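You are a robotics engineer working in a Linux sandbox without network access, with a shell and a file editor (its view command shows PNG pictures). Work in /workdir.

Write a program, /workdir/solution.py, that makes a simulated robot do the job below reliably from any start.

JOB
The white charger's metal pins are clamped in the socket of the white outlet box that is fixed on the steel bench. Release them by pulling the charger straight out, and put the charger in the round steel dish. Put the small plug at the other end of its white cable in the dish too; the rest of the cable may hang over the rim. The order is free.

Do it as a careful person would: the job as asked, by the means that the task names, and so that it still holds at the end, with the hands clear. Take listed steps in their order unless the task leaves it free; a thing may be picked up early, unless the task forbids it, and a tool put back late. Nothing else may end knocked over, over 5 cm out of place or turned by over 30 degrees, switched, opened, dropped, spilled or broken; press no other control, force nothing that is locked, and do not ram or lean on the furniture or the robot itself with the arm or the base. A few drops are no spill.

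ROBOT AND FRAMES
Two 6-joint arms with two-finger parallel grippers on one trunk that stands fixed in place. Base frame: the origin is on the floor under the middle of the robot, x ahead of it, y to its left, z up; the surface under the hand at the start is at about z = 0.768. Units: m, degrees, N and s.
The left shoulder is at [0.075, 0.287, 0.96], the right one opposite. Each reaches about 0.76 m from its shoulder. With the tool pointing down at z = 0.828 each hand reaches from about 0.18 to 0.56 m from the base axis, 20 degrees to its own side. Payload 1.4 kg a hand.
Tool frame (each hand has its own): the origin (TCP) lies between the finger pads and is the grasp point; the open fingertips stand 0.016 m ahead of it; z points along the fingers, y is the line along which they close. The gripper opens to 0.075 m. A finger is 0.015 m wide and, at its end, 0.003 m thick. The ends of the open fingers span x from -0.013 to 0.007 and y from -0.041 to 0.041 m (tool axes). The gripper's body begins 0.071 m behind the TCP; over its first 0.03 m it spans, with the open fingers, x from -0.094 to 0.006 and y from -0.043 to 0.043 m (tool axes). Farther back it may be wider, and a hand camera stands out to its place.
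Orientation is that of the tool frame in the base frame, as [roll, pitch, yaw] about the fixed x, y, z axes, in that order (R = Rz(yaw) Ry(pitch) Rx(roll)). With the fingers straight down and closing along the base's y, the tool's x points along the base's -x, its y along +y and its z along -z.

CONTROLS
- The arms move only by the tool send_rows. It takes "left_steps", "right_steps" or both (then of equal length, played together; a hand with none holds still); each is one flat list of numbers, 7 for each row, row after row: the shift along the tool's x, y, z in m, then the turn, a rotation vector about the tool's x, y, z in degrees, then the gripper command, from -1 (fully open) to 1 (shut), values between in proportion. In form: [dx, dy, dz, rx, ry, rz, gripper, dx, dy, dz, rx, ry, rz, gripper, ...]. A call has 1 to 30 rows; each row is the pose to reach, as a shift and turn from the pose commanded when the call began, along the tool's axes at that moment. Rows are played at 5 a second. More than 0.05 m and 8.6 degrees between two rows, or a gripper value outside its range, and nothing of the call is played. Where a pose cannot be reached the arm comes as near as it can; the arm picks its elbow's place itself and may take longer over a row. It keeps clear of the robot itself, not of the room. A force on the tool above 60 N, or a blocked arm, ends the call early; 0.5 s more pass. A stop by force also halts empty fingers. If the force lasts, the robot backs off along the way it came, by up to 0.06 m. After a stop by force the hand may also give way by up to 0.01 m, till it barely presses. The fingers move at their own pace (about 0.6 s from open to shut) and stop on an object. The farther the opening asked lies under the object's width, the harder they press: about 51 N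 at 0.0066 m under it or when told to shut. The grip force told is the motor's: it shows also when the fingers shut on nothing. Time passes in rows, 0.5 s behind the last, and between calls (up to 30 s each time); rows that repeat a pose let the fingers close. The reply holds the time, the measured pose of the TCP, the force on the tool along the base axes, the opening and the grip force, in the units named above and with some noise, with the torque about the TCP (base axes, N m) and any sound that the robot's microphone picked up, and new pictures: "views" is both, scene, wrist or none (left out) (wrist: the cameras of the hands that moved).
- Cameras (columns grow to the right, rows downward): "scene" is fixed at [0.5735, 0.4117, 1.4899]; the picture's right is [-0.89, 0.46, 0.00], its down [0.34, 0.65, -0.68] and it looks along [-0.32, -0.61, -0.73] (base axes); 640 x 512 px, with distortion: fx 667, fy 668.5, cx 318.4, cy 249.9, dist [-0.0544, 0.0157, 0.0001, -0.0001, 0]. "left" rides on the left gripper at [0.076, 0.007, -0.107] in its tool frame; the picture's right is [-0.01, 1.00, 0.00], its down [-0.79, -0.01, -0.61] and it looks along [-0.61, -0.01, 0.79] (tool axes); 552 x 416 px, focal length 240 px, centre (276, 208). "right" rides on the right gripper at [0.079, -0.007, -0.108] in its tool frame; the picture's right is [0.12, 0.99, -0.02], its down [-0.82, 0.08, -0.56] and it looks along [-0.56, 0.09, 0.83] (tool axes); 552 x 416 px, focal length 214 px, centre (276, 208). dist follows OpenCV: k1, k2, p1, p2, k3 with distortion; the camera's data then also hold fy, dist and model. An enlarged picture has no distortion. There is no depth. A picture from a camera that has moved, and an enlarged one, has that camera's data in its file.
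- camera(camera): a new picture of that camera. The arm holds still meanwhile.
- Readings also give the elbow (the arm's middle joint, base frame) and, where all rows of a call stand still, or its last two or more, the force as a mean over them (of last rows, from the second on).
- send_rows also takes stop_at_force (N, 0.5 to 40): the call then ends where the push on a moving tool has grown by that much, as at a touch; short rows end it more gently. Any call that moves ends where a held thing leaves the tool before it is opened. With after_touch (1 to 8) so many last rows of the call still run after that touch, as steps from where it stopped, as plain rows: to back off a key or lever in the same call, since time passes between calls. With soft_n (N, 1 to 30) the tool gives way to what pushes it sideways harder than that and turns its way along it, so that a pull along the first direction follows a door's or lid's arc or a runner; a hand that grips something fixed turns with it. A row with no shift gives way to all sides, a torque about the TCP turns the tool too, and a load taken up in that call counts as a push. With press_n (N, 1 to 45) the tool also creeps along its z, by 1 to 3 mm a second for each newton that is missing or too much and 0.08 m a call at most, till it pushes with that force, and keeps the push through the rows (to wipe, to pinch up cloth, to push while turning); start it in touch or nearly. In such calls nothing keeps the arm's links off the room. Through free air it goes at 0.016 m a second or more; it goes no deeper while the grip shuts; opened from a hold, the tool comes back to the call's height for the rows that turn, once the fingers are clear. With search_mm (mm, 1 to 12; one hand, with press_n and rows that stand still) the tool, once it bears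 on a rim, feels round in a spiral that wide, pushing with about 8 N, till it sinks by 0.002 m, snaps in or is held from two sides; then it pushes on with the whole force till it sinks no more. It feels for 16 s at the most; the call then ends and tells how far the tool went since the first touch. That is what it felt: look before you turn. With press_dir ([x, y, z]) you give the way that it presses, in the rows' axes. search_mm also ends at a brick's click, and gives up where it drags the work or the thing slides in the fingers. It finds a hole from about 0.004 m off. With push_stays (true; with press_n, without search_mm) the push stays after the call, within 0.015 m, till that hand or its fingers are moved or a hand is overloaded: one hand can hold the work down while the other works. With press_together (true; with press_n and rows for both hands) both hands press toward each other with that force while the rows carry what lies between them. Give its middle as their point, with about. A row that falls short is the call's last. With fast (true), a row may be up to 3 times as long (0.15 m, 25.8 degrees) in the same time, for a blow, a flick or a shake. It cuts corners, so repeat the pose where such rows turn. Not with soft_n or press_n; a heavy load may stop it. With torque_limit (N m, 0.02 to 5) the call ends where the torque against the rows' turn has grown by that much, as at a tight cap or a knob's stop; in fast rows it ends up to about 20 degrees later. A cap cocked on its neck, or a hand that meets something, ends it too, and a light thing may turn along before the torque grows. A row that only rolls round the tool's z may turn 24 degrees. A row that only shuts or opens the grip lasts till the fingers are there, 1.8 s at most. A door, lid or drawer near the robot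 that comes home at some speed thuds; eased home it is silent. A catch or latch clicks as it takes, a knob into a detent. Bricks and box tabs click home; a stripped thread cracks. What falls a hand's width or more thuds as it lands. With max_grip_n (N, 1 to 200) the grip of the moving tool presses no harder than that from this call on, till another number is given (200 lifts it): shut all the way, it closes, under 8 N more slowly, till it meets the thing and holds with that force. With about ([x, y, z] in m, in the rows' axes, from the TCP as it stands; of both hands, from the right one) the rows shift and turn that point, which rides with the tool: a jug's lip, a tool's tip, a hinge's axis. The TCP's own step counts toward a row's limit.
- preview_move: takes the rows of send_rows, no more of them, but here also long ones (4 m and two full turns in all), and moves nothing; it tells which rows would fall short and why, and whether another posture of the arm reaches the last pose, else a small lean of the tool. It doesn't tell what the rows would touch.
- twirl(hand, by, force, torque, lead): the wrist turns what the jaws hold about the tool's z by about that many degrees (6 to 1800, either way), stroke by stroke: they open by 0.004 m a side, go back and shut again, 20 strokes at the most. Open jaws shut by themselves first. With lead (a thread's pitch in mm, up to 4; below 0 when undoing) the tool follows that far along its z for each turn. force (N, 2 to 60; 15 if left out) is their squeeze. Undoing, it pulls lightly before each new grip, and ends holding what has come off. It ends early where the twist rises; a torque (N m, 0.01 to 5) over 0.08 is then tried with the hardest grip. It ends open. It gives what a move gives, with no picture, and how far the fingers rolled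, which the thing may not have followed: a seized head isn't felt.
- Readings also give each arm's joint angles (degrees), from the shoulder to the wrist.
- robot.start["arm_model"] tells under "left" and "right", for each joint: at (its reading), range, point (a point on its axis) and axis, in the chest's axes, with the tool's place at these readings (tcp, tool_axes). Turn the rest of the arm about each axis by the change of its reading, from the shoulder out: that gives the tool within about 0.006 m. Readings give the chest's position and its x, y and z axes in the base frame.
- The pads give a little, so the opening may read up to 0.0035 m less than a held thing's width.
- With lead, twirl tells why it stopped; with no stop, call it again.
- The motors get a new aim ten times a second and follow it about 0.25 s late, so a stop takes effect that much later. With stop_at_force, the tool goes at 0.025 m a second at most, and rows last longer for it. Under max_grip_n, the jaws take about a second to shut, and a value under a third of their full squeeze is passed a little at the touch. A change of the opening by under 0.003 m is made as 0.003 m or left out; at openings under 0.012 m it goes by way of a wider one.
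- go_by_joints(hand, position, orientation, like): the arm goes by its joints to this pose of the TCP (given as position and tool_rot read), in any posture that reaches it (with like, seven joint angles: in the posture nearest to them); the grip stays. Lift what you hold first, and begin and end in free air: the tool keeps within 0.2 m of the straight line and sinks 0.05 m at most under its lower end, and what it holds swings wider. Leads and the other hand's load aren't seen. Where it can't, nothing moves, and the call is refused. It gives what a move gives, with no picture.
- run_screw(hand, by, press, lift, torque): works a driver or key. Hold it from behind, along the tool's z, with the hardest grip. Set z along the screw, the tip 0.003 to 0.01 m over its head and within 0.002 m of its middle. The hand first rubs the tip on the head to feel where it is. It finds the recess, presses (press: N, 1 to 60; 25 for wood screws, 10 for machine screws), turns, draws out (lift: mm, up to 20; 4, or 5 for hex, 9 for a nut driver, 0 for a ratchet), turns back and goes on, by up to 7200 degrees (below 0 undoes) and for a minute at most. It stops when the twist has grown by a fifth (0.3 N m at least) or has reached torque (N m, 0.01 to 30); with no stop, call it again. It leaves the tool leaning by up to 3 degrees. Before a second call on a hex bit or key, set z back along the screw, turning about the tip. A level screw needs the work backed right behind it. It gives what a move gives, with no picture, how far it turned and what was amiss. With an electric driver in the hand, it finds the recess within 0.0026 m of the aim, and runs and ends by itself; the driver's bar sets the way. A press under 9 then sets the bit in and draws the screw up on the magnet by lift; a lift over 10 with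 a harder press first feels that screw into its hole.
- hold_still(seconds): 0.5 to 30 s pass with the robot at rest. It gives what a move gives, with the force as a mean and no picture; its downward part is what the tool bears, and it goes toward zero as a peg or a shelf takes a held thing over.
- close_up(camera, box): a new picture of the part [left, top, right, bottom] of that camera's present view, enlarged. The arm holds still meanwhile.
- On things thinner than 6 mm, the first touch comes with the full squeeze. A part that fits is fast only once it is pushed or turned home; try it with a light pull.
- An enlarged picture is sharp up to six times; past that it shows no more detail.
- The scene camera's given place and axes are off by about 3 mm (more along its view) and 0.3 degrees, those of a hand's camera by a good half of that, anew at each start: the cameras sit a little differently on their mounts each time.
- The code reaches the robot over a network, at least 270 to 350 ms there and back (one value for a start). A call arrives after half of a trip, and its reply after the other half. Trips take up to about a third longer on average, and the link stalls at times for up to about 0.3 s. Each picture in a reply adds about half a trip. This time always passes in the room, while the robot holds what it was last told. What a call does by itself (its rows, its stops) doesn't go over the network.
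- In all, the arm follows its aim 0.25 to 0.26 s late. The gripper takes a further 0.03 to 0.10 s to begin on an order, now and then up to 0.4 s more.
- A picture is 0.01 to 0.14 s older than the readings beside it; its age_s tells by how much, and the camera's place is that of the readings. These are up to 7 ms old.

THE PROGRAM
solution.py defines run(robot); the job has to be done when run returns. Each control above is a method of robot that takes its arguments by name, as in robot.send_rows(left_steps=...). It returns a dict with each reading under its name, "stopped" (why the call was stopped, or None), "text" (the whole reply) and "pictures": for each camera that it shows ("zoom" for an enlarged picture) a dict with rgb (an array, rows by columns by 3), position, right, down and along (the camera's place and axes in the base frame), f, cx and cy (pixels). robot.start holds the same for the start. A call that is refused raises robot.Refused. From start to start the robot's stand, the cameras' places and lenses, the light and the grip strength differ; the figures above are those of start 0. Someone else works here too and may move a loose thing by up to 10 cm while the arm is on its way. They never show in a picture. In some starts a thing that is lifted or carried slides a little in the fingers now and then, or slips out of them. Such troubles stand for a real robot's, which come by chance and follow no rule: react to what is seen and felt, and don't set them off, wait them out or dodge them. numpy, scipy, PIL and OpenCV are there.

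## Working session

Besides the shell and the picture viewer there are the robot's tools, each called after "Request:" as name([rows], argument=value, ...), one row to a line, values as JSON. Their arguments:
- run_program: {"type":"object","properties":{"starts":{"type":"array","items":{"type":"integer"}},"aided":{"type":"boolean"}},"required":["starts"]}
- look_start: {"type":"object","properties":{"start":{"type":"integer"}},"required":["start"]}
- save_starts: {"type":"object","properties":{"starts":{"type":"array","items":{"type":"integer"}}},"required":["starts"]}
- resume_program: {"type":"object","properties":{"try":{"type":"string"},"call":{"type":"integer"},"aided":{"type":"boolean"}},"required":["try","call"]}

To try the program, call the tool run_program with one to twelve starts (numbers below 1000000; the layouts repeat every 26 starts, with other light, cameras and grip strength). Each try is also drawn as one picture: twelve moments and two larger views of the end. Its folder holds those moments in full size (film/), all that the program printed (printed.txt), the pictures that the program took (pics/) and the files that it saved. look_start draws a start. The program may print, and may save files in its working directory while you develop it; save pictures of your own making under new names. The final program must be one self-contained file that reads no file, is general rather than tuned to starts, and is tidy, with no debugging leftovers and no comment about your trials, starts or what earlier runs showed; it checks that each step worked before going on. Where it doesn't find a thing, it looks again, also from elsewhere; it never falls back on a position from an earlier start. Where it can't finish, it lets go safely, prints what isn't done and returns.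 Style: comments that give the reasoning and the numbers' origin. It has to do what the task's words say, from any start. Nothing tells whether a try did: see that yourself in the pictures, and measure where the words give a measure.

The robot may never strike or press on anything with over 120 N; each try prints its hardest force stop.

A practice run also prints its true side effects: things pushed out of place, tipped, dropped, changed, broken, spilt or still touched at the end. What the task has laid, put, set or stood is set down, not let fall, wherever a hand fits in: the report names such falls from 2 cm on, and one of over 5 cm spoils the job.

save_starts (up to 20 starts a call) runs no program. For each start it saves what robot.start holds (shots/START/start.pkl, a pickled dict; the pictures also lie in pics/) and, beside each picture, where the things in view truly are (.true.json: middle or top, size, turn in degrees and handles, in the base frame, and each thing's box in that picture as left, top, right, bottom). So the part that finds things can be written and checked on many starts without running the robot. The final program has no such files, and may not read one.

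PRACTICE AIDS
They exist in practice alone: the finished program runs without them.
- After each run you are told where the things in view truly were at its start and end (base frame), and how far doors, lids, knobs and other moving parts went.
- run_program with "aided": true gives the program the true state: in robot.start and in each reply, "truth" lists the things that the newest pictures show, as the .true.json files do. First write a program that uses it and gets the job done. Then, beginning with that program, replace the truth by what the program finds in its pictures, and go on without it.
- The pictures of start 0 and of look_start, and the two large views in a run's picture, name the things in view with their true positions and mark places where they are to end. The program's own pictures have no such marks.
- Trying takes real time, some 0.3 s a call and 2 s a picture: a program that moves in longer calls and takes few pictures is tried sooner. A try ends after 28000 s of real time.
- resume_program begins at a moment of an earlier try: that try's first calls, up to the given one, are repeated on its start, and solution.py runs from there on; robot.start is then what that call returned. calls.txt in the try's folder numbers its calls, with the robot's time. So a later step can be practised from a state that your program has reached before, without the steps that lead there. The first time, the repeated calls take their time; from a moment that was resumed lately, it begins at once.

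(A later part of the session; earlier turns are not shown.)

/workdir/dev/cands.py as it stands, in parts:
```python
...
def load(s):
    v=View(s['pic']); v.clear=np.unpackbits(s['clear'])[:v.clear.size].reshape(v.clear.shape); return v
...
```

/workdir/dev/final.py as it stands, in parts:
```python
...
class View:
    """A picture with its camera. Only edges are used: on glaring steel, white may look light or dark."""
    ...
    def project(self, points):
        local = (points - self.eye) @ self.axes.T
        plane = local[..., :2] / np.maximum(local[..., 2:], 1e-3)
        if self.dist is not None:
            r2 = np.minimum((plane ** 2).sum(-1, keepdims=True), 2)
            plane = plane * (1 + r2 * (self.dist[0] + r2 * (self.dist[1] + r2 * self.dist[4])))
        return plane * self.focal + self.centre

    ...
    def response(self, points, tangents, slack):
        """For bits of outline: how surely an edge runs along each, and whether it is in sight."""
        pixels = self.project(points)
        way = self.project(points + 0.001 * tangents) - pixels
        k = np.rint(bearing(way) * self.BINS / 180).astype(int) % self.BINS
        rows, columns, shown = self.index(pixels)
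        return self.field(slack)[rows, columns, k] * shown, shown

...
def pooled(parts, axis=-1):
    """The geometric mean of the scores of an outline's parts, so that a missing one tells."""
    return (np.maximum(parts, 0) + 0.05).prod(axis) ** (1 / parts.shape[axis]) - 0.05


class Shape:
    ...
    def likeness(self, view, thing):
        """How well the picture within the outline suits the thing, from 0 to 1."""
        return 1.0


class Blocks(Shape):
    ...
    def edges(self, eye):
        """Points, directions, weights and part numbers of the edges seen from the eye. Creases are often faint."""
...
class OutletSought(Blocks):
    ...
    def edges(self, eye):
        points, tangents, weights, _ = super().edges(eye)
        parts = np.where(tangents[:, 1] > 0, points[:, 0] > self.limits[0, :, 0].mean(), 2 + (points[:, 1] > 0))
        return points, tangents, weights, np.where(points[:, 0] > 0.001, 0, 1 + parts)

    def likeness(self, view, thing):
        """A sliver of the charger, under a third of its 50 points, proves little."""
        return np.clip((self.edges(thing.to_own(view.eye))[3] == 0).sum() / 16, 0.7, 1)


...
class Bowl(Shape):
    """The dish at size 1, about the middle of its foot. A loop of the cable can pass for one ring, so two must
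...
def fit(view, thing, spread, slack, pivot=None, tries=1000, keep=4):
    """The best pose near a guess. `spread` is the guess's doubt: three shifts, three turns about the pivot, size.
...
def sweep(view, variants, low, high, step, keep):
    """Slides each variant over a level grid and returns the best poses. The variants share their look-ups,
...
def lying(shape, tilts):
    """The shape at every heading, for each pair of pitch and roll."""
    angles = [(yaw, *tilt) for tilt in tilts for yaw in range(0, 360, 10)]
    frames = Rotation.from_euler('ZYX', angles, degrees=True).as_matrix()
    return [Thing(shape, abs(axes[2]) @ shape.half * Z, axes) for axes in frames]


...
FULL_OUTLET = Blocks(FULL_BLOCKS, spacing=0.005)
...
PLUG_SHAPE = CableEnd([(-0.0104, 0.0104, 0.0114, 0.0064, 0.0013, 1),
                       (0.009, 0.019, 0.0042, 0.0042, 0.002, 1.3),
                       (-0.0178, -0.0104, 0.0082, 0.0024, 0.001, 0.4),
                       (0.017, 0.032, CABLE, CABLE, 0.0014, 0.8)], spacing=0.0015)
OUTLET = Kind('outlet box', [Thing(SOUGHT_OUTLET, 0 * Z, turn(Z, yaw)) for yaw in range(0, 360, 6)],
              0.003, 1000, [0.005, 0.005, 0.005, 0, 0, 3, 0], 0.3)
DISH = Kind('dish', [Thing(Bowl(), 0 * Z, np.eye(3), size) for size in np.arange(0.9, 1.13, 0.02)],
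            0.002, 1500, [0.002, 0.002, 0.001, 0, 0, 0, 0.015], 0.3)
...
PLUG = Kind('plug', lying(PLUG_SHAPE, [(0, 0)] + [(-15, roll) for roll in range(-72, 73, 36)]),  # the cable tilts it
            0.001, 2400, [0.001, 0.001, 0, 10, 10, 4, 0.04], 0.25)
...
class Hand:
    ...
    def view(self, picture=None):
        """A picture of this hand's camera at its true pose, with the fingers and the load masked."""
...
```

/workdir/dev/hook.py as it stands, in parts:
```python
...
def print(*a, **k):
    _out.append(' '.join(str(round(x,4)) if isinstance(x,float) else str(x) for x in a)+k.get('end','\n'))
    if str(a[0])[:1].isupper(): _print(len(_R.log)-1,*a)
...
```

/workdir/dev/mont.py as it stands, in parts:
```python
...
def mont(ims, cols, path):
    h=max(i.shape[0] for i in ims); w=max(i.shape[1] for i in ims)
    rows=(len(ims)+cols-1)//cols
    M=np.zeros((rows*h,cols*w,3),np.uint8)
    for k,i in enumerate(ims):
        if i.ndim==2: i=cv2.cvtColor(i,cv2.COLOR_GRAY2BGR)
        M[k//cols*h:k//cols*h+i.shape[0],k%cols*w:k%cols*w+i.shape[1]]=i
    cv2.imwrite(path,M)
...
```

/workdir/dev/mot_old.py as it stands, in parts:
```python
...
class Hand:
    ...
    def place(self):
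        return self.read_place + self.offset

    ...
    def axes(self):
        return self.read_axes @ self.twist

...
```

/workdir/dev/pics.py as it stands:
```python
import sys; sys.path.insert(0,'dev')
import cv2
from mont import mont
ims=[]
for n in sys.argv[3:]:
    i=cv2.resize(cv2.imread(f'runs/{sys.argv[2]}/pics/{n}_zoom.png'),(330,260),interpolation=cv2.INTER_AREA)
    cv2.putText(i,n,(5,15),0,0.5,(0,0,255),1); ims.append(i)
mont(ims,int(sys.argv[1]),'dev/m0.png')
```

View /workdir/dev/m0.png

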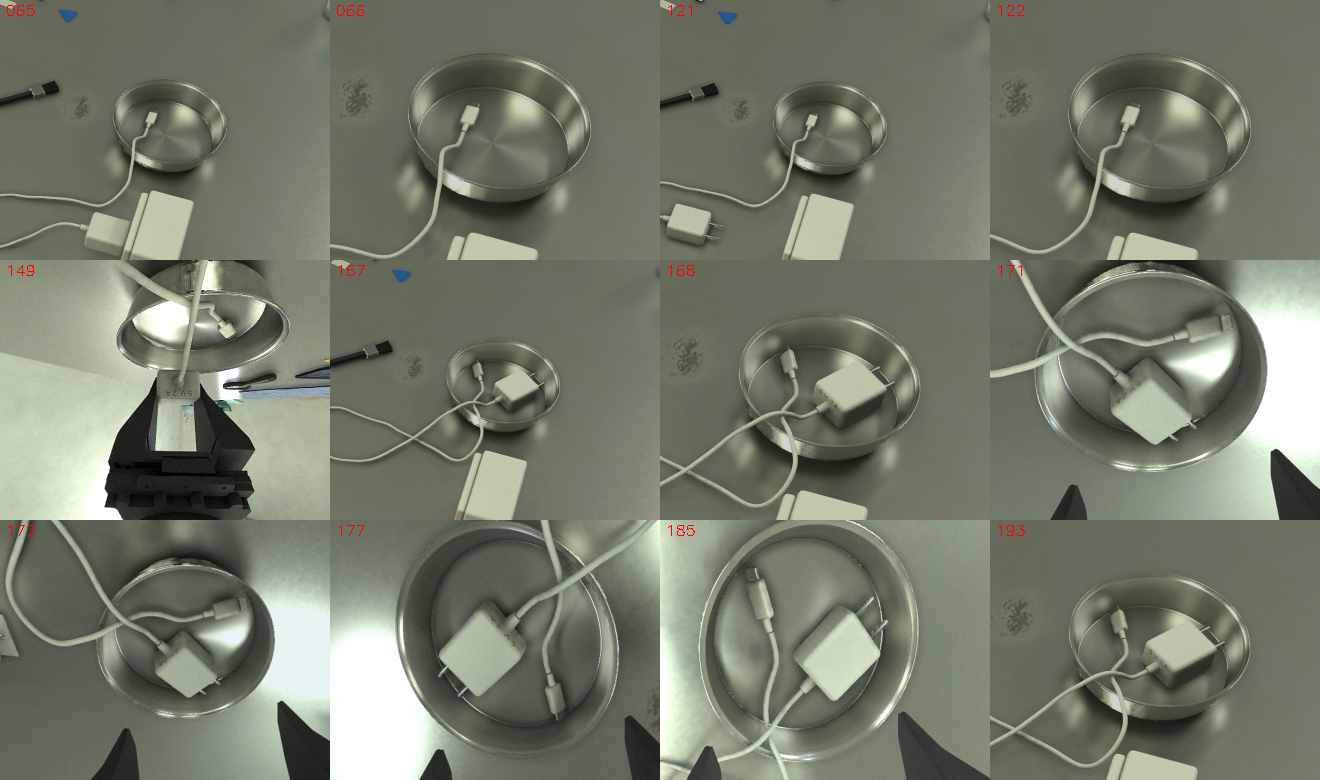

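```bash
cd /workdir && ls -t dev | head -60 | tr '\n' ' '; echo; cat runs/041_start4020/pics/168_zoom.json; echo; cat dev/hook.py; cat dev/mk.sh
```

```text
m0.png sol_039.py final.py job.py mot.py aimstat.py aimtrack.py testcarry.py pics.py sol_033.py test13.py hook.py drift.py test13b.py fault2.py dbg_grasp.py vis.py marg.py sol_024.py wide3.py wide_r.pkl wide.pkl big.pkl big.py final_old.py wide2.py wide.py pulls.py exp4.py ed.py ev2.py indish.pkl indish.py job_c.py lay.py fault.py last.py sol_019.py exp3.py e3.sh job_b.py ev.pkl ev.py t7.py cands.py small.pkl small.py cand feat.py vis_b.py show.py set mkset.py mk.sh t6.py t5.py vis_old.py mot_old.py t4.py b14.pkl 
{"position": [0.0853, -0.5063, 1.6342], "right": [0.9217, -0.3879, 0.0], "down": [-0.3223, -0.7658, -0.5565], "along": [0.2159, 0.5129, -0.8309], "f": 2630.7, "cx": -222.0, "cy": 585.3, "age_s": 0.081}


import pickle as _pickle, traceback as _tb, time as _time
np.set_printoptions(precision=1, suppress=True, linewidth=200)
_out=[]; _looks=[]
_print=print
def print(*a, **k):
    _out.append(' '.join(str(round(x,4)) if isinstance(x,float) else str(x) for x in a)+k.get('end','\n'))
    if str(a[0])[:1].isupper(): _print(len(_R.log)-1,*a)
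class _Logged:
    def __init__(s, robot):
        s._r = robot; s.start = robot.start; s.Refused = robot.Refused; s.log = [('start', {}, robot.start)]
        s.T = {t['name']: t for t in robot.start.get('truth', [])}
    def __getattr__(s, name):
        def call(**k):
            r = getattr(s._r, name)(**k); s.log.append((name, k, r)); s.T.update({t['name']: t for t in r.get('truth', [])})
            if r.get('stopped'): print('   STOP', len(s.log) - 1, r['stopped'])
            if r.get('heard'): print('   heard', len(s.log) - 1, r['heard'])
            return r
        return call
import json as _json
_NAMES={'plug':('charging plug',-0.005,0),'outlet box':('white charger',-0.0205,0.052),'charger':('white charger',0.003,0),'dish':('steel parts dish',0,0.021)}
def _err(name,f):
    n,off,dz=_NAMES[name]; t=_R.T.get(n)
    if not t: return '' if not f else f'at {f.place*1000} yaw {bearing(f.axes[:,0]):.0f}'
    if not f: return f"true {t['centre']} {t['yaw']} tilt {t['tilt']}"
    B=turn(Z,t['yaw']-90)
    return f"err {(f.place-(np.array(t['centre'])+B[:,0]*off-dz*Z))*1000} yaw {0 if name=='dish' else wrap(bearing(f.axes[:,0])-t['yaw']+90):.0f} tilt {t['tilt']}"
def _wrap(cls,name,after):
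    old=getattr(cls,name)
    def new(s,*a,**k):
        n=len(_R.log); r=old(s,*a,**k); after(s,r,n,*a,**k); return r
    setattr(cls,name,new)
_wrap(Job,'search',lambda s,r,n,kind,hint,radius,hand=None,**k: print(f'{n}-{len(_R.log)-1} search',kind.name,radius,hand.name if hand else 'scene',r and round(float(r.score),2),_err(kind.name,r)))
_wrap(Hand,'learn',lambda s,r,n,seen,known,pt: print(n-1,'sight',s.name,round(float(seen.score),2),s.bias[:6],s.bias[6:]*1000,'miss',(seen.to_base(pt)-known.to_base(pt))*1000,turn_of(seen.axes@known.axes.T),'box',_err('outlet box',known)))
_wrap(Job,'choose',lambda s,r,n,hand,kind,*a: print(n,'choose',hand.name,kind.name,round(float(r[0]),1)))
_wrap(Job,'look_at_outlet',lambda s,r,n: print(n,'outlet',round(float(s.outlet.score),2),'full' if s.outlet.shape is FULL_OUTLET else 'empty'))
_wrap(Job,'pull',lambda s,r,n,*a: print(n,'pull tugs',len(_R.log)-n-1))
_wrap(Job,'carry',lambda s,r,n,hand,*a: print(n,'carry calls',len(_R.log)-n,'height',round(float(hand.pose()[0][2]-s.bench),3)))
_wrap(Job,'park',lambda s,r,n,*a: len(_R.log)>n and print(n,'park',*[round(h.joints[0]) for h in s.hands]))
_wrap(Job,'shut_on',lambda s,r,n,hand,*a: print(n,'shut',hand.name,hand.width,'hd/roll/lean',Rotation.from_matrix(hand.pose()[1]*[-1,1,-1]).as_euler('ZXY',degrees=True)*[1,1,-1]))
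_wrap(Hand,'touch_down',lambda s,r,n,height,*a: print(n,'touch_down',len(_R.log)-n,round(float(s.pose()[0][2]-height[2])*1000,1),'rad',round(float((s.pose()[0]-height)@unit((height-s.arm.base)*[1,1,0]))*1000,1),'hd/roll/lean',Rotation.from_matrix(s.pose()[1]*[-1,1,-1]).as_euler('ZXY',degrees=True)*[1,1,-1]))
_sweep=sweep
def sweep(view,variants,low,high,step,keep):
    kind=[k for k in (PLUG,CHARGER,DISH,OUTLET) if variants is k.variants][0]
    _looks.append((len(_R.log)-1,kind.name,view.eye,view.axes,np.packbits(view.clear),low,high,dict(_R.T)))
    return _sweep(view,variants,low,high,step,keep)
_run = run
def run(robot):
    global _R
    _R = _Logged(robot); _out.clear(); _looks.clear(); t=_time.process_time()
    try:
        _run(_R)
    finally:
        _print('cpu',round(_time.process_time()-t))
        if _R.T:
            _R.camera(camera='scene'); d=np.array(_R.T['steel parts dish']['centre'])
            print('END',*[f"{n[-7:]} r {flat(np.array(_R.T[n]['centre'])-d)*1000:.0f} dz {(_R.T[n]['centre'][2]-d[2])*1000:.0f} tilt {_R.T[n]['tilt']};" for n in ('white charger','charging plug')])
        open('trace.txt','w').write(''.join(_out))
        _pickle.dump(_R.log, open('log.pkl', 'wb')); _pickle.dump(_looks, open('looks.pkl', 'wb'))
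cd /workdir; cat dev/vis.py dev/mot.py dev/job.py > dev/final.py; cat dev/final.py dev/hook.py > solution.py; python3 -c "import solution"; rm -rf __pycache__
```

```bash
cd /workdir && cat dev/mot.py
```

```text
# ---------------------------------------------------------------------------------------------- arms

class Trouble(Exception):
    """A step did not work out. The job answers by letting go safely and looking again."""


class Arm:
    """Closed-form kinematics. Angles in degrees: swing, lift, elbow, wrist pitch, wrist yaw, spin."""

    def __init__(self, start, name):
        model = start['arm_model'][name]
        real = np.any(model['axis'], axis=1)  # one of the seven readings is no joint
        chest, origin = np.array(start['chest axes']), np.array(start['chest position'])
        points, axes = np.array(model['point'])[real] @ chest + origin, unit(np.array(model['axis'])[real] @ chest)
        tcp, tool = np.array(model['tcp']) @ chest + origin, (np.array(model['tool_axes']) @ chest).T
        self.base, shoulder, elbow, wrist = points[:4]
        cross = points[5] + axes[5] * ((points[4] - points[5]) @ axes[5])  # where the last two axes meet
        self.cross = (cross - tcp) @ tool
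        self.shoulder = np.array([np.hypot(*(shoulder - self.base)[:2]), shoulder[2]])
        self.links = np.linalg.norm([elbow - shoulder, wrist - elbow, cross - wrist], axis=1)
        # The told ranges, turned into the sense and zero that these angles have.
        side = unit(np.cross(Z, cross - self.base))
        sense = np.sign((axes * [Z, side, side, side, np.cross(cross - wrist, side), -tool[:, 2]]).sum(1))
        travel = np.array(model['range'])[real] - np.array(model['at'])[real, None]
        self.low, self.high = np.sort(self.solve(tcp, tool)[0][:, None] + sense[:, None] * travel).T

    def solve(self, place, axes):
        """Angles for tool poses, and the reach left in m. Beyond its reach the arm points at the pose."""
        upper, fore, short = self.links
        cross = place + axes @ self.cross
        side = unit(np.cross(Z, cross - self.base))
        finger, wing = axes[..., 2], -axes[..., 0]
        link = unit(finger - dot(finger, side)[..., None] * side)
        ahead = np.cross(link, side)
        spin = np.arctan2(dot(np.cross(wing, ahead), finger), dot(wing, ahead))
        pitch = np.pi - np.arctan2(dot(link, np.cross(side, Z)), -link[..., 2])
        out = flat(cross - self.base) - short * np.sin(pitch) - self.shoulder[0]
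        up = cross[..., 2] - short * np.cos(pitch) - self.shoulder[1]
        span = np.hypot(out, up)
        bend = np.arccos(np.clip((span ** 2 - upper ** 2 - fore ** 2) / (2 * upper * fore), -1, 0.99))
        lift = np.arctan2(out, up) - np.arctan2(fore * np.sin(bend), upper + fore * np.cos(bend))
        swing = np.arctan2(-side[..., 0], side[..., 1])
        angles = [swing, lift, bend, pitch - lift - bend, np.arcsin(dot(finger, side)), spin]
        return np.degrees(np.stack(angles, -1)), upper + fore - span

    def pose(self, angles):
        """The place and axes of the tool at these angles."""
        slopes = np.radians(np.cumsum(angles[1:4]))
        out, up = self.shoulder + np.array([np.sin(slopes), np.cos(slopes)]) @ self.links
        swing = turn(Z, angles[0])
        axes = swing @ turn(Y, angles[1:4].sum()) @ turn(X, -angles[4]) @ turn(Z, -angles[5])
        return self.base * [1, 1, 0] + swing @ [out, 0, up] - axes @ self.cross, axes

    def jacobian(self, angles, point):
        """Shift (m) of a point given in the tool frame, and turn (degrees), per degree of each joint."""
        place, axes = self.pose(angles)
        nudged = [self.pose(angles + 1e-3 * joint) for joint in np.eye(6)]
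        return np.transpose([np.r_[p - place + (a - axes) @ point, turn_of(a @ axes.T)] for p, a in nudged]) / 1e-3


class Hand:
    """One arm with its gripper and camera.

    The fingers truly lie millimetres and degrees from where they are read. That error is kept as `bias`:
    an offset for each joint, which carries over from posture to posture, and a shift, which takes up the
    scene camera's own error. All poses that go in and out are true ones in this sense.
    """

    def __init__(self, robot, name):
        self.robot, self.name, self.arm = robot, name, Arm(robot.start, name)
        self.side = np.sign(self.arm.base[1])
        self.bias = np.zeros(9)
        self.doubt = np.diag([1, 3, 5, 5, 3, 3, 0.005, 0.005, 0.005]) ** 2  # the told error, most where joints sag
        self.calibrated = False
        self.load = None  # the held Thing, in the tool frame
        self.note(robot.start)
        self.aim, self.opening = self.joints, self.width
        place, axes = self.arm.pose(self.joints)
        self.picture = robot.start['pictures'][name]
        # The camera in the tool frame: its place, and its three axes.
        self.mount = np.array([self.picture['position'] - place, *(self.picture[k] for k in View.AXES)]) @ axes

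    def note(self, reply):
        self.reply = reply
        axes = Rotation.from_euler('xyz', reply[self.name + '_tool_rot'], degrees=True).as_matrix()
        self.joints = self.arm.solve(np.array(reply[self.name + '_position']), axes)[0]
        self.width = reply[self.name + '_grip_width']

    def pose(self, joints=None):
        place, axes = self.arm.pose((self.joints if joints is None else joints) + self.bias[:6])
        return place + self.bias[6:], axes

    def joints_for(self, place, axes):
        return self.arm.solve(place - self.bias[6:], axes)[0] - self.bias[:6]

    def spare(self, place, axes):
        """How far poses are inside the arm's range, in m; a degree of joint travel counts as 2.5 mm."""
        angles, reach = self.arm.solve(place - self.bias[6:], axes)
        angles = angles - self.bias[:6]
        return np.minimum(reach, 0.0025 * np.minimum(angles - self.arm.low, self.arm.high - angles).min(-1))

    def learn(self, seen, known, point):
        """Kalman update of the bias: a fixed thing that is `known` was `seen` by the hand's camera."""
        for _ in range(2):  # the second round removes what the linearisation left
            place, axes = self.pose()
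            local = seen.within(place, axes)
            slopes = np.c_[self.arm.jacobian(self.joints + self.bias[:6], local.to_base(point)), np.eye(6, 3)]
            miss = np.r_[known.to_base(point) - seen.to_base(point), turn_of(known.axes @ seen.axes.T)]
            self.doubt = self.doubt + np.diag([0.2] * 6 + [0.0015] * 3) ** 2  # it drifts with posture and load
            noise = np.diag([0.001] * 3 + [0.7] * 3) ** 2  # of the sighting: a pixel or two
            gain = self.doubt @ slopes.T @ np.linalg.inv(slopes @ self.doubt @ slopes.T + noise)
            self.bias, self.doubt = self.bias + gain @ miss, self.doubt - gain @ slopes @ self.doubt
            seen = local.carried(*self.pose())
        self.calibrated = True

    def body(self, opening):
        """Point clouds in the tool frame: a block round the camera, the two fingers, and any load."""
        x, z, thick = np.concatenate([np.linspace(a, b, 3, endpoint=False) for a, b in zip(FINGER, FINGER[1:])]).T
        finger = np.r_[np.c_[x, opening / 2 + 0 * x, z], np.c_[x, opening / 2 + thick, z]]
        camera = self.mount[0] + lattice([-0.03, -0.022, -0.025], [0.03, 0.022, 0.003]) @ self.mount[1:]
        return [camera, finger, finger * [1, -1, 1]] + ([self.load.to_base(self.load.shape.body)] if self.load else [])

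    def resting(self, frames, point, target):
        """TCP places that put a point of the tool over the target, and the fingertips or the load level with it."""
        lowest = (frames[:, 2] @ np.concatenate(self.body(self.width if self.load else 0.012)).T).min(1)
        return np.c_[(target - frames @ point)[:, :2], target[..., 2] - lowest]

    def view(self, picture=None):
        """A picture of this hand's camera at its true pose, with the fingers and the load masked."""
        place, axes = self.pose()
        eye, *ways = self.mount @ axes.T
        view = View({**(picture or self.picture), 'position': place + eye, **dict(zip(View.AXES, ways))})
        for cloud in self.body(self.width)[1:] + [lattice([-0.094, -0.05, -0.12], [0.006, 0.05, -0.06])]:
            view.hide(place + cloud @ axes.T)
        return view

    def play(self, path, **options):
        """Sends joint aims as rows. They are kept off the joints' ends and off the straight elbow."""
        path = np.clip(path, np.maximum(self.arm.low + 2, [-180, -180, 8, -180, -180, -180]), self.arm.high - 2)
        longest = np.array([0.045, 8.0]) * (3 if options.get('fast') else 1)  # just under a row's limits
        steps = []
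        for start, end in zip([self.aim, *path], path):
            (p, a), (q, b) = self.arm.pose(start), self.arm.pose(end)
            count = int((np.linalg.norm([q - p, turn_of(a.T @ b)], axis=1) / longest).max()) + 1
            steps += list(np.linspace(start, end, count + 1)[1:])
        squeeze = np.clip(1 - 2 * self.opening / FULL_OPENING, -1, 1)
        for first in range(0, len(steps), 30):
            part = steps[first:first + 30]
            origin, frame = self.arm.pose(self.aim)
            rows = [[*(p - origin) @ frame, *turn_of(frame.T @ a), squeeze] for p, a in map(self.arm.pose, part)]
            try:
                self.note(self.robot.send_rows(**{self.name + '_steps': np.ravel(rows).tolist()}, **options))
            except self.robot.Refused as refusal:
                raise Trouble(str(refusal)) from refusal
            self.aim = part[-1]
            if self.reply['stopped'] or 'out of reach' in self.reply['text']:
                self.reset_aim()
                raise Trouble(self.reply['stopped'] or 'a pose was out of reach')

    def reset_aim(self):
        """Rows count from the commanded pose, which is not told once the robot has departed from them.
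        A move by joints to where the hand already stands makes it known again."""
        position, rotation, angles = (self.reply[f'{self.name}_{k}'] for k in ('position', 'tool_rot', 'joint angles'))
        with suppress(self.robot.Refused):
            self.robot.go_by_joints(hand=self.name, position=position, orientation=rotation, like=angles)
        self.aim = self.joints

    def go(self, place, axes, pace=0.03, within=None):
        """Moves the TCP in a straight line, `pace` m a row. With `within`, makes up for the joints' friction."""
        goal, start = self.joints_for(place, axes), self.pose(self.aim)[0]
        count = int(max(np.linalg.norm(place - start) / pace, np.abs(goal - self.aim).max() / 8)) + 2
        path = [self.joints_for(p, self.pose(q)[1])
                for p, q in zip(np.linspace(start, place, count), np.linspace(self.aim, goal, count))]
        self.play(path[1:] + [goal] * 2)
        for _ in range(5 if within else 0):
            if np.linalg.norm(place - self.pose()[0]) < within:
                break
            self.play([self.aim + np.clip(goal - self.joints, -1.5, 1.5)] * 2)

    def grip(self, opening):
        self.opening = opening
        self.play([self.aim] * 4)  # 0.8 s, as the fingers take up to 0.6 s

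    def eased(self, place, axes, pivot):
        """The pose tilted outward about the pivot by as little as brings it well within reach."""
        tilts = np.array([turn(unit(np.cross(place - self.arm.base, Z)), degrees) for degrees in range(0, 56, 2)])
        places, frames = pivot + tilts @ (place - pivot), tilts @ axes
        best = np.minimum(self.spare(places, frames), 0.015).argmax()
        return places[best], frames[best]

    def rise(self, height, pace=0.02):
        """Straight up, till the TCP is that high."""
        place, axes = self.pose(self.aim)
        if place[2] < height - 0.005:
            place = np.r_[place[:2], height]
            self.go(*self.eased(place, axes, place), pace)

    def stowed(self, swing):
        """A pose close to the shoulder, some 0.23 m over the bench, and swung outward by so many degrees."""
        axes = upright(self.side * swing)
        return np.r_[self.arm.base[:2], 1.0] - 0.22 * axes[:, 0], axes

    def stow(self, swing):
        place, axes = self.stowed(swing)
        if np.linalg.norm(self.pose()[0] - place) > 0.03:
            self.rise(place[2] - 0.03)
            self.go(place, axes, 0.04)

    def touch_down(self, target):
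        """Sinks till something carries the hand, and returns how far the TCP then is over the target.

        The force reading is too rough for this, but the soft arm just stops: 15 mm of aim beyond a touch
        press with some 4 N. Friction can hold it up as long, so a stop that comes early gets 30 mm.
        5 mm stay on a load; 10 mm stay on open fingers, to keep their tips down while they shut.
        While the loaded shoulder sticks, the other joints swing the tips outward. The light wrist undoes that.
        """
        aims, heights = [self.aim], [self.pose()[0][2] - target[2]]
        sway = self.arm.jacobian(self.joints, 0 * Z)[:2, 3]
        while heights[-1] > -0.02:
            place, axes = self.pose(self.aim)
            aim = self.joints_for(place - 0.005 * Z, axes)
            aim[3] += 0.7 * (target - self.pose()[0])[:2] @ sway / (sway @ sway)  # under 1, so as not to overshoot
            self.play([aim])
            aims.append(self.aim)
            heights.append(self.pose()[0][2] - target[2])
            steps = 3 if heights[-1] < 0.008 else 6
            if len(heights) > steps and heights[-1 - steps] - heights[-1] < 0.0013 * steps:  # a quarter of the way
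                touch = np.argmax(np.array(heights) < heights[-1] + 0.0012)
                self.play(aims[:touch + (2 if self.load else 3)][-1:])
                if heights[-1] > 0.02:
                    raise Trouble('something is in the way under the hand')
                return heights[-1]
        raise Trouble('nothing to touch where it was expected')
```

```bash
cd /workdir && cat dev/indish.py; echo ------; cat dev/ev2.py; echo -----; cat dev/ev.py; echo ----; cat dev/show.py; echo ----; cat dev/wide.py; nproc
```

```text
import pickle,glob,os,sys,numpy as np
S=[]
for d in sorted(glob.glob('runs/*/looks.pkl')):
    run=d.split('/')[1]
    if run<'017' or run[:3]=='019': continue
    L=pickle.load(open(f'runs/{run}/log.pkl','rb')); seen=[]
    for n,kind,eye,axes,clear,low,high,T in pickle.load(open(d,'rb')):
        if kind!='plug' or 'charging plug' not in T: continue
        c=np.array(T['charging plug']['centre']); dd=np.array(T['steel parts dish']['centre'])
        if np.hypot(*(c-dd)[:2])>0.07 or (c<low+0.005)[:2].any() or (c>high-0.005)[:2].any(): continue
        p=dict(L[n][2]['pictures']['zoom']); p.update(position=eye,right=axes[0],down=axes[1],along=axes[2])
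        key=np.r_[eye,c,T['white charger']['centre']]
        if any(np.abs(key-k).max()<0.012 for k in seen): continue
        seen.append(key)
        S.append(dict(run=run,n=n,kind=kind,pic=p,clear=clear,low=low,high=high,cam=L[n][1]['camera'],T={k:T[k] for k in ('charging plug','white charger','steel parts dish') if k in T}))
pickle.dump(S,open('dev/indish.pkl','wb')); print(len(S), sorted(s['T']['charging plug']['tilt'] for s in S))
------
import sys; sys.path.insert(0,'dev')
from feat import *
from multiprocessing import Pool
S=pickle.load(open('dev/indish.pkl','rb')); S.sort(key=lambda s:s['T']['charging plug']['tilt'])
V={'now':PLUG.variants,'steep':lying(PLUG_SHAPE,[(0,0)]+[(p,r) for p in (-10,-35) for r in range(-72,73,36)]),'mix':lying(PLUG_SHAPE,[(p,r) for p in (0,-30) for r in (-45,0,45,90)])}
def one(i):
    s=S[i]; v=load(s); out=[]
    for k,var in V.items():
        F=[fit(v,x,PLUG.spread,0.7*PLUG.step) for x in sweep(v,var,s['low'],s['high'],PLUG.step,10)]
        P=[f for f in F if label(s,v,f)]; N=[f for f in F if not label(s,v,f)]
        out.append((max([f.score for f in P],default=0),max([f.score for f in N],default=0)))
    return out
if __name__=='__main__':
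    with Pool(2) as p: R=np.array(p.map(one,range(len(S)),1))
    for s,r in zip(S,R):
        if r[:,0].min()<0.3 or r[:,1].max()>0.25: print(s['run'],s['n'],s['cam'],s['T']['charging plug']['tilt'],r[:,0],r[:,1])
    print((R[:,:,0]>0.25).sum(0),(R[:,:,1]>0.25).sum(0))
-----
import sys; sys.path.insert(0,'dev')
from feat import *
from multiprocessing import Pool
S=pickle.load(open('dev/small.pkl','rb'))
def one(i):
    s=S[i]; v=load(s); t=time.time()
    c=sweep(v,PLUG.variants,s['low'],s['high'],PLUG.step,10); t1=time.time()
    F=[fit(v,x,PLUG.spread,0.7*PLUG.step,tries=1000,keep=4) for x in c]
    return [(f.place,f.axes,f.size,f.score) for f in F],t1-t,time.time()-t1
def report(R):
    pos=[];neg=[]
    for s,(c,*_) in zip(S,R):
        v=load(s); F=[Thing(PLUG_SHAPE,*x) for x in c]; rank=[i for i,f in enumerate(F) if label(s,v,f)]
        F.sort(key=lambda f:-f.score); tag=f"{s['run'][9:]}:{s['n']}"
        P=[f for f in F if label(s,v,f)]; N=[f for f in F if not label(s,v,f) and not (P and np.linalg.norm(f.place-P[0].place)<0.02 and P[0].score>f.score)]
        if P: pos.append((P[0].score,crop(s,v,P[0],f'{P[0].score:.2f} {tag} #{rank[0]}')))
        elif present(s,v): print('missed',tag,s['cam'],end='; ')
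        if N: neg.append((N[0].score,crop(s,v,N[0],f'{N[0].score:.2f} {tag}')))
    pos.sort(key=lambda x:x[0]); neg.sort(key=lambda x:-x[0])
    print('\n',np.array([p[0] for p in pos])); print(np.array([p[0] for p in neg[:30]])); print(np.mean([r[1:] for r in R],0))
    mont([p[1] for p in pos[:20]+neg[:10]],10,'dev/m0.png')
if __name__=='__main__':
    with Pool(2) as p: R=p.map(one,range(len(S)),1)
    pickle.dump(R,open('dev/ev.pkl','wb')); report(R)
----
import sys; sys.path.insert(0,'dev')
import pickle,cv2,glob,numpy as np
from mont import mont
ims=[]; cache={}
for a in sys.argv[2:]:
    run,n=a.split(':'); run=glob.glob('runs/'+run.replace('s','_start'))[0]
    if run not in cache: cache={run:pickle.load(open(run+'/log.pkl','rb'))}
    for k in n.split(','):
        im=list(cache[run][int(k)][2]['pictures'].values())[0]['rgb'][...,::-1].copy(); im=cv2.resize(im,(520,416),interpolation=cv2.INTER_AREA) if im.shape[0]>416 else im
        cv2.putText(im,run[5:]+':'+k,(5,15),0,0.5,(0,0,255),1); ims.append(im)
mont(ims,int(sys.argv[1]),'dev/m0.png')
----
# collects wide scene pictures with truth, and sweeps them for outlet and dish
import sys; sys.path.insert(0,'dev')
import pickle,json,glob,os,numpy as np
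from final import *
from multiprocessing import Pool
def truth():
    L={21:{'white charger':dict(centre=[0.41,-0.076,0.826],yaw=-141),'steel parts dish':dict(centre=[0.584,0.036,0.794])}}
    for s in range(40):
        for f in glob.glob(f'shots/{s}/pics/*.true.json'):
            j=json.load(open(f)); j=j if isinstance(j,list) else j.get('things',j)
            for t in j: L.setdefault(s%26,{})[t['name']]=t
    return L
def big(p,detail):
    m=float(np.clip(detail/View(p).scale(np.array([0.42,0,0.77])),1,2.2)); q=dict(p)
    q['rgb']=cv2.resize(p['rgb'],None,fx=m,fy=m,interpolation=cv2.INTER_CUBIC)
    for k in ('f','fy'): 
        if k in p: q[k]=p[k]*m
    for k in ('cx','cy'): q[k]=(p[k]+.5)*m-.5
    return q
def right(kind,f,T):
    if kind is DISH: return flat(f.place-T['steel parts dish']['centre'])<0.03
    t=T['white charger']; return flat(f.to_base([0.02,0,0])-t['centre'])<0.03 and abs(wrap(bearing(f.axes[:,0])-t['yaw']+90))<8
def one(s):
    out={}
    for kind in (OUTLET,DISH)[:int(sys.argv[1])]:
        v=View(big(P[s],kind.detail)); C=[]
        for y in (-0.6,-0.2,0.2):
            C+=[fit(v,g,kind.spread,0.7*kind.step) for g in sweep(v,kind.variants,np.array([0.18,y,0.768]),np.array([0.72,y+0.41,0.768]),kind.step,5)]
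        out[kind.name]=[(f.place,f.axes,f.size,f.score,right(kind,f,L[s%26])) for f in C]
    return out
L=truth()
P=pickle.load(open('dev/wide.pkl','rb')) if os.path.exists('dev/wide.pkl') else {}
if __name__=='__main__':
    for d in glob.glob('shots/*'):
        s=int(d[6:])
        if s not in P: P[s]=pickle.load(open(d+'/start.pkl','rb'))['pictures']['scene']
    for d in glob.glob('runs/*/log.pkl'):
        s=int(d.split('start')[1][:-8])
        if s not in P: P[s]=pickle.load(open(d,'rb'))[0][2]['pictures']['scene']
    pickle.dump(P,open('dev/wide.pkl','wb'))
    with Pool(2) as p: R=dict(zip(P,p.map(one,list(P),1)))
    pickle.dump(R,open('dev/wide_r.pkl','wb'))
    for k in R[0]:
        print(k,len(R))
        print(' true ',sorted((round(float(max([c[3] for c in r[k] if c[4]],default=0)),2),s) for s,r in R.items())[:16])
        print(' false',sorted((round(float(max([c[3] for c in r[k] if not c[4]],default=0)),2),s) for s,r in R.items())[::-1][:12])
2
```

```bash
cd /workdir && cat > dev/d4020.py <<'EOF'
import sys, json; sys.path.insert(0,'dev')
from final import *
import final
np.set_printoptions(precision=3,suppress=True,linewidth=200)
def pic(n,run='041_start4020'):
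    j=json.load(open(f'runs/{run}/pics/{n}_zoom.json')); j['rgb']=cv2.imread(f'runs/{run}/pics/{n}_zoom.png')[...,::-1]; return j
def at(view,z):
    d=view.axes.T@np.r_[(view.size/2-view.centre)/view.focal,1]; return view.eye+d*(z-view.eye[2])/d[2]
def look(view,kind,c,r,keep=10):
    out=[fit(view,g,kind.spread,0.7*kind.step) for g in sweep(view,kind.variants,c-r*(X+Y),c+r*(X+Y),kind.step,keep)]
    return sorted(out,key=lambda f:-f.score)
if __name__=='__main__':
    v=View(pic('005')); o=look(v,OUTLET,at(v,0.82)*[1,1,0]+0.768*Z,0.05)[0]
    for s in (0.002,0.001): o=fit(v,replace(o,shape=FULL_OUTLET),OUTLET.spread,s)
    print(o.place,o.score)
    b=o.place[2]
    for n in ('168','193','171','177','185'):
        v=View(pic(n)); d=look(v,DISH,at(v,b+0.02)*[1,1,0]+b*Z,0.05)[0]; print(n,'dish',d.place,d.size,d.score)
        for f in look(v,PLUG,d.place+Bowl.FLOOR*Z,0.085)[:3]:
            p,t,w=f.edges(v); r,sh=v.response(p,t,1.4)
            print('   ',round(f.score,3),f.place-d.place,Rotation.from_matrix(f.axes).as_euler('ZYX',degrees=True).round(),round(f.size,2),'px',v.project(f.place).round(),'parts',(r@w).round(2),'like',round(f.shape.likeness(v,f),2))
EOF
python3 -B dev/d4020.py
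```

```text
[ 0.437 -0.073  0.767] 0.5831017491554015
168 dish [0.579 0.079 0.767] 0.9745904003926514 0.5884646824941431
    0.174 [-0.011  0.041  0.021] [-107.   -1.   37.] 1.0 px [250. 202.] parts [0.44 0.22 0.41 0.56 0.44 0.48] like 0.48
    0.163 [-0.013 -0.015  0.021] [-157.  -23.   68.] 0.96 px [309. 295.] parts [0.27 0.3  0.46 0.53 0.55 0.48] like 0.44
    0.069 [ 0.05  -0.004  0.021] [108. -13.  64.] 0.98 px [427. 232.] parts [0.49 0.62 0.44 0.35 0.4  0.28] like 0.18
193 dish [0.579 0.079 0.767] 0.9758054736751198 0.5880648025788016
    0.18 [-0.011  0.038  0.021] [-110.  -11.   34.] 0.98 px [251. 206.] parts [0.1  0.23 0.5  0.6  0.43 0.5 ] like 0.53
    0.156 [-0.013 -0.015  0.021] [-157.  -23.   68.] 0.96 px [310. 295.] parts [0.24 0.29 0.46 0.51 0.52 0.48] like 0.42
    0.068 [ 0.049 -0.008  0.021] [-89. -11. -75.] 1.03 px [430. 239.] parts [0.71 0.56 0.42 0.57 0.1  0.04] like 0.24
171 dish [0.563 0.082 0.768] 0.9594851504686857 0.31129561892708446
    0.16 [-0.008  0.042  0.016] [-99.  10.  28.] 0.99 px [358. 109.] parts [0.34 0.25 0.41 0.41 0.58 0.44] like 0.49
    0.136 [ 0.048 -0.002  0.021] [106. -17.  75.] 1.01 px [325. 266.] parts [0.57 0.51 0.46 0.   0.23 0.2 ] like 0.56
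    0.133 [-0.055 -0.025  0.021] [176. -17. -76.] 0.98 px [123.  99.] parts [ 0.57  0.61  0.67 -0.    0.3   0.07] like 0.58
177 dish [0.567 0.082 0.767] 0.9648761277308161 0.28138796176647535
    0.242 [ 0.051 -0.004  0.021] [104.  -9. -72.] 0.95 px [205. 261.] parts [0.39 0.66 0.64 0.24 0.16 0.56] like 0.64
    0.175 [ 0.048 -0.004  0.021] [109. -27.  62.] 1.02 px [210. 258.] parts [0.73 0.74 0.58 0.5  0.14 0.58] like 0.39
    0.164 [ 0.047 -0.007  0.021] [-89. -16. -70.] 1.0 px [207. 251.] parts [0.74 0.66 0.44 0.55 0.03 0.31] like 0.47
185 dish [0.565 0.085 0.767] 0.952005254395185 0.3148600572660484
    0.183 [0.    0.002 0.016] [17. -3. 14.] 0.98 px [241. 204.] parts [ 0.34 -0.04  0.47  0.58  0.57  0.05] like 0.86
    0.121 [-0.009  0.042  0.021] [-106.   -3.   34.] 0.95 px [168. 127.] parts [0.23 0.07 0.36 0.5  0.33 0.55] like 0.45
    0.092 [ 0.033 -0.073  0.021] [ 40. -15.  73.] 0.98 px [379. 301.] parts [-0.22 -0.1   0.54  0.64  0.43  0.67] like 0.43
```

```bash
cd /workdir && cat dev/feat.py; cat dev/mont.py; cat > dev/d4020b.py <<'EOF'
from d4020 import *
from mont import mont
ims=[]
b=0.767
for n,px in (('168',(250,202)),('171',(358,109)),('177',(378,280)),('185',(168,127))):
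    P=pic(n); v=View(P)
    d=v.axes.T@np.r_[(np.array(px)-v.centre)/v.focal,1]; c=v.eye+d*(b+0.018-v.eye[2])/d[2]; c[2]=b+0.0125
    F=[]
    for pitch in (-30,-15,0,15,30):
        for roll in range(-90,90,18):
            var=lying(PLUG_SHAPE,[(pitch,roll)])
            F+=[fit(v,g,PLUG.spread,0.0007) for g in sweep(v,var,c-0.008*(X+Y),c+0.008*(X+Y),0.001,1)]
    def raw(f):
        p,t,w=f.edges(v); r,sh=v.response(p,t,1.4); return pooled(r@w)
    F.sort(key=lambda f:-f.score); G=sorted(F,key=lambda f:-raw(f))
    for f in [None]+F[:2]+G[:1]:
        R=55; im=cv2.resize(P['rgb'][...,::-1][px[1]-R:px[1]+R,px[0]-R:px[0]+R],None,fx=3,fy=3,interpolation=cv2.INTER_CUBIC).copy()
        if f:
            p,t,w=f.edges(v); r,sh=v.response(p,t,1.4)
            print(n,round(f.score,3),Rotation.from_matrix(f.axes).as_euler('ZYX',degrees=True).round(),round(f.size,2),'parts',(r@w).round(2),'raw',round(raw(f),2),'like',round(f.shape.likeness(v,f),2))
            for q in v.project(p): cv2.circle(im,tuple(((q-px+R+.5)*3).astype(int).tolist()),1,(0,0,255),-1)
        ims.append(im)
mont(ims,4,'dev/m0.png')
EOF
PYTHONPATH=dev python3 -B dev/d4020b.py
```

```text
import sys,time,glob,os,pickle; sys.path.insert(0,'dev')
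from cands import *
from mont import mont
np.set_printoptions(precision=2,suppress=True,linewidth=200)
def crop(s,v,b,txt):
    u=v.project(b.to_base([0.007,0,0])); m=3000/v.scale(b.place); M=np.array([[m,0,90-m*u[0]],[0,m,90-m*u[1]]]); im=cv2.warpAffine(s['pic']['rgb'][...,::-1].copy(),M,(180,180))
    p,t,w=b.edges(v)
    for q in v.project(p): im[tuple(np.clip((M@np.r_[q,1]).round().astype(int)[::-1],0,179))]=(0,0,255)
    cv2.putText(im,txt,(2,12),0,0.4,(255,0,0),1); return im
if __name__=='__main__':
    pos=[];neg=[]
    for path in sorted(glob.glob('dev/cand/*.pkl')):
        for s,c in pickle.load(open(path,'rb')):
            v=load(s); F=[Thing(PLUG_SHAPE,*x) for x in c]
            for f in F: f.score=f.match(v)
            F.sort(key=lambda f:-f.score); tag=f"{s['run'][9:]}:{s['n']}"
            P=[f for f in F if label(s,v,f)]; N=[f for f in F if not label(s,v,f) and not (P and np.linalg.norm(f.place-P[0].place)<0.02)]
            if P: pos.append((P[0].score,crop(s,v,P[0],f'{P[0].score:.2f} {tag}')))
            elif present(s,v): print('missed',tag,s['cam'],end='; ')
            if N: neg.append((N[0].score,crop(s,v,N[0],f'{N[0].score:.2f} {tag}')))
    pos.sort(key=lambda x:x[0]); neg.sort(key=lambda x:-x[0])
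    print('\n',np.array([p[0] for p in pos])); print(np.array([p[0] for p in neg[:40]]))
    mont([p[1] for p in pos[:20]+neg[:30]],10,'dev/m0.png')
import sys, cv2, numpy as np
def mont(ims, cols, path):
    h=max(i.shape[0] for i in ims); w=max(i.shape[1] for i in ims)
    rows=(len(ims)+cols-1)//cols
    M=np.zeros((rows*h,cols*w,3),np.uint8)
    for k,i in enumerate(ims):
        if i.ndim==2: i=cv2.cvtColor(i,cv2.COLOR_GRAY2BGR)
        M[k//cols*h:k//cols*h+i.shape[0],k%cols*w:k%cols*w+i.shape[1]]=i
    cv2.imwrite(path,M)
if __name__=='__main__':
    out=sys.argv[1]; cols=int(sys.argv[2])
    ims=[]
    for f in sys.argv[3:]:
        i=cv2.imread(f); cv2.putText(i,f[-30:],(5,15),0,0.5,(0,0,255),1); ims.append(i)
    mont(ims,cols,out)Traceback (most recent call last):
  File "/workdir/dev/d4020b.py", line 1, in <module>
    from d4020 import *
  File "/workdir/dev/d4020.py", line 2, in <module>
    from final import *
  File "/workdir/dev/final.py", line 14, in <module>
    import cv2
ModuleNotFoundError: No module named 'cv2'
```

View /workdir/dev/m0.png

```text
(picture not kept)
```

```bash
cd /workdir && python3 -B dev/d4020b.py; cat dev/cands.py
```

```text
168 0.212 [-107.    0.   38.] 0.99 parts [0.43 0.24 0.41 0.58 0.45 0.45] raw 0.41 like 0.52
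168 0.191 [-107.   -1.   40.] 1.0 parts [0.45 0.2  0.39 0.56 0.43 0.44] raw 0.4 like 0.51
168 0.212 [-107.    0.   38.] 0.99 parts [0.43 0.24 0.41 0.58 0.45 0.45] raw 0.41 like 0.52
171 0.189 [-107.   -2.   34.] 0.96 parts [0.46 0.22 0.37 0.45 0.55 0.5 ] raw 0.41 like 0.48
171 0.186 [-109.   -6.   28.] 0.95 parts [0.47 0.23 0.44 0.4  0.63 0.46] raw 0.42 like 0.48
171 0.16 [-109.   -6.   28.] 0.98 parts [0.47 0.24 0.45 0.41 0.66 0.47] raw 0.43 like 0.48
177 0.15 [-113.  -33.  -44.] 1.03 parts [0.31 0.06 0.66 0.1  0.17 0.33] raw 0.22 like 0.74
177 0.144 [-105.   -1.   56.] 1.0 parts [0.55 0.16 0.43 0.59 0.42 0.61] raw 0.43 like 0.35
177 0.144 [-105.   -1.   56.] 1.0 parts [0.55 0.16 0.43 0.59 0.42 0.61] raw 0.43 like 0.35
185 0.183 [-105.   -3.  -38.] 0.98 parts [0.26 0.3  0.69 0.1  0.61 0.41] raw 0.34 like 0.58
185 0.174 [-105.   -1.  -39.] 0.97 parts [0.24 0.26 0.7  0.09 0.58 0.41] raw 0.33 like 0.59
185 0.114 [-103.   11.   -9.] 1.03 parts [0.26 0.26 0.66 0.35 0.57 0.48] raw 0.41 like 0.37
import sys,time,glob,os,pickle; sys.path.insert(0,'dev')
from vis import *
def load(s):
    v=View(s['pic']); v.clear=np.unpackbits(s['clear'])[:v.clear.size].reshape(v.clear.shape); return v
def label(s,v,f):
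    n,off=('charging plug',-0.005) if s['kind']=='plug' else ('white charger',0.003)
    t=s['T'].get(n)
    if not t: return False
    B=turn(Z,t['yaw']-90); P=np.array(t['centre'])+off*B[:,0]
    return np.linalg.norm(np.cross(unit(f.place-v.eye),P-f.place))<0.028 and f.axes[:,0]@B[:,0]>0.85
def present(s,v):
    t=s['T'].get('charging plug' if s['kind']=='plug' else 'white charger')
    return bool(t) and (np.array(t['centre'])[:2]>s['low'][:2]+0.003).all() and (np.array(t['centre'])[:2]<s['high'][:2]-0.003).all()
if __name__=='__main__':
    os.makedirs('dev/cand',exist_ok=True)
    for path in sorted(glob.glob('dev/set/*.pkl'))[int(sys.argv[1])::2]:
        out=path.replace('set/','cand/')
        if os.path.exists(out): continue
        R=[]; k=0
        for s in pickle.load(open(path,'rb')):
            if s['kind']!='plug': continue
            v=load(s)
            if not present(s,v) and s['cam']=='scene':
                k+=1
                if k>10: continue
            c=sweep(v,PLUG.variants,s['low'],s['high'],PLUG.step,12)
            f=[fit(v,x,PLUG.spread,0.7*PLUG.step) for x in c]
            R.append((s,[(x.place,x.axes) for x in f]))
        pickle.dump(R,open(out,'wb'))
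```

View /workdir/dev/m0.png

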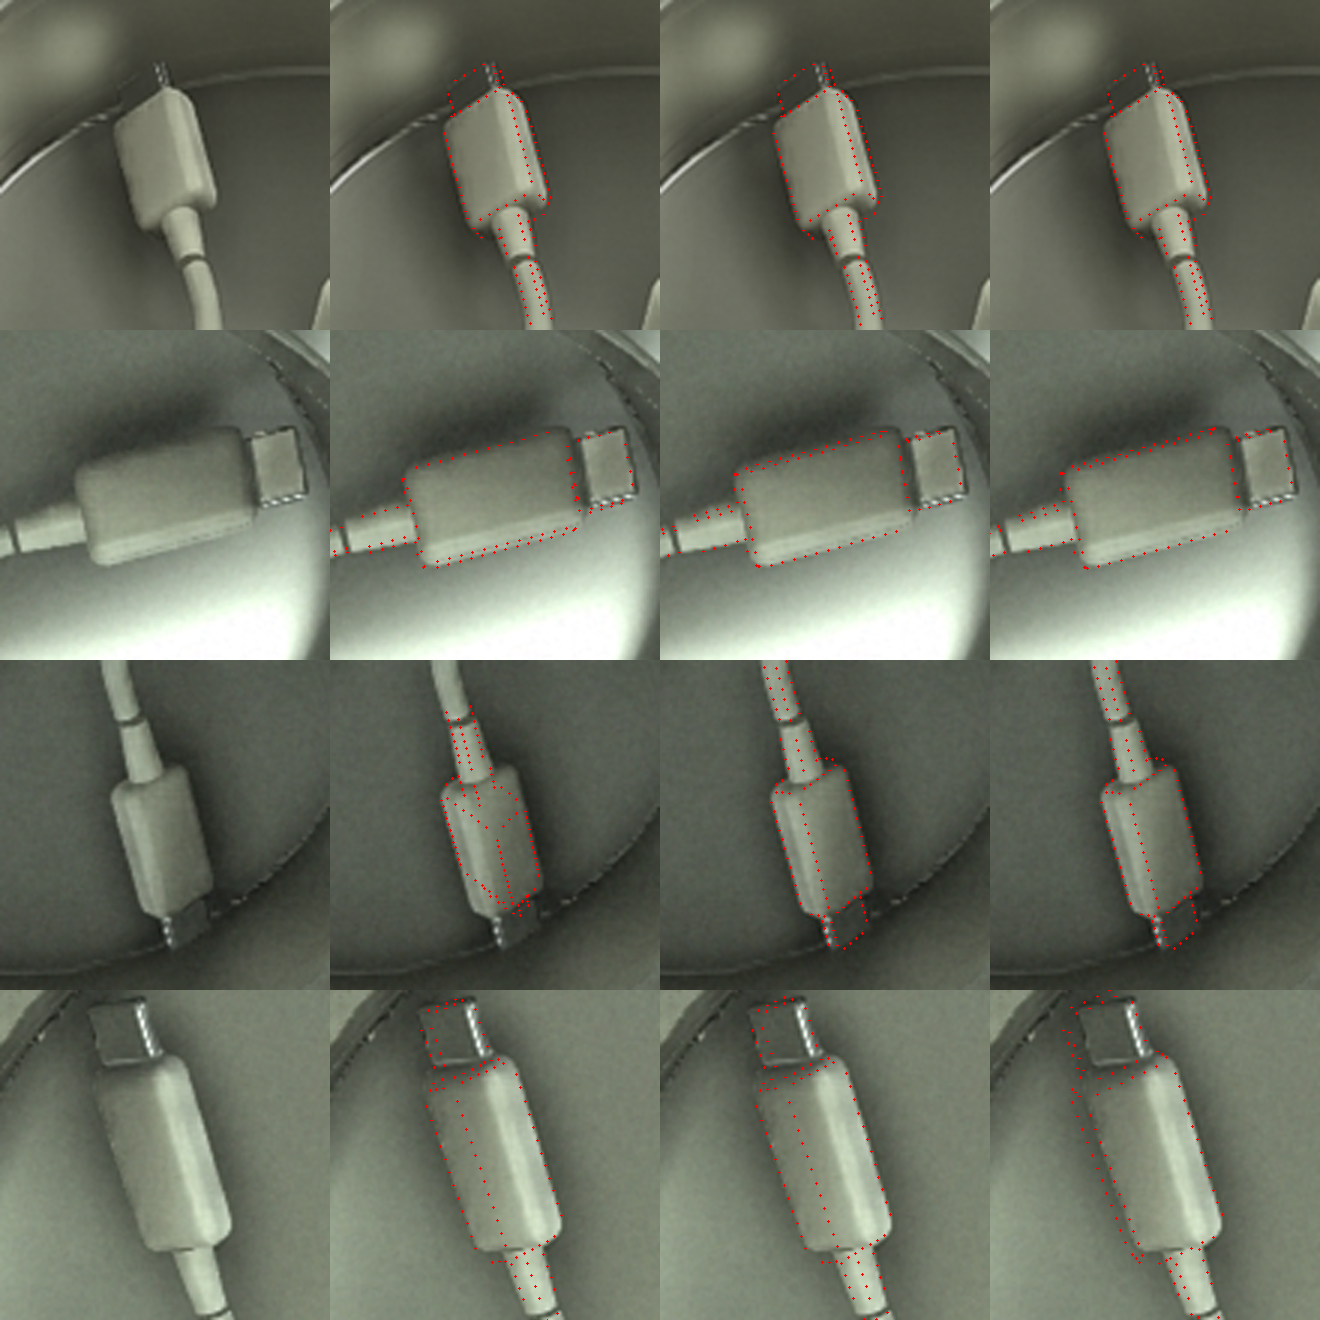

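```bash
cd /workdir && cat > dev/callpic.py <<'EOF'
import glob,os
def table(run):
    calls=[int(l.split()[0]) for l in open(f'runs/{run}/calls.txt') if 'close_up' in l]
    pics=sorted((os.path.basename(p).split('_')[0] for p in glob.glob(f'runs/{run}/pics/*_zoom.png')),key=int)
    assert len(calls)==len(pics)
    return dict(zip(calls,pics))
EOF
python3 -B - <<'EOF'
import sys,os; sys.path.insert(0,'dev')
from callpic import table
T=table('041_start4020')
ns=[T[c] for c in (270,271,272,327,328,329,432,433,436,437,526,531)]
print(ns); os.system('python3 -B dev/pics.py 4 041_start4020 '+' '.join(ns))
EOF
```

```text
['318', '319', '320', '380', '381', '382', '491', '492', '495', '496', '590', '595']
```

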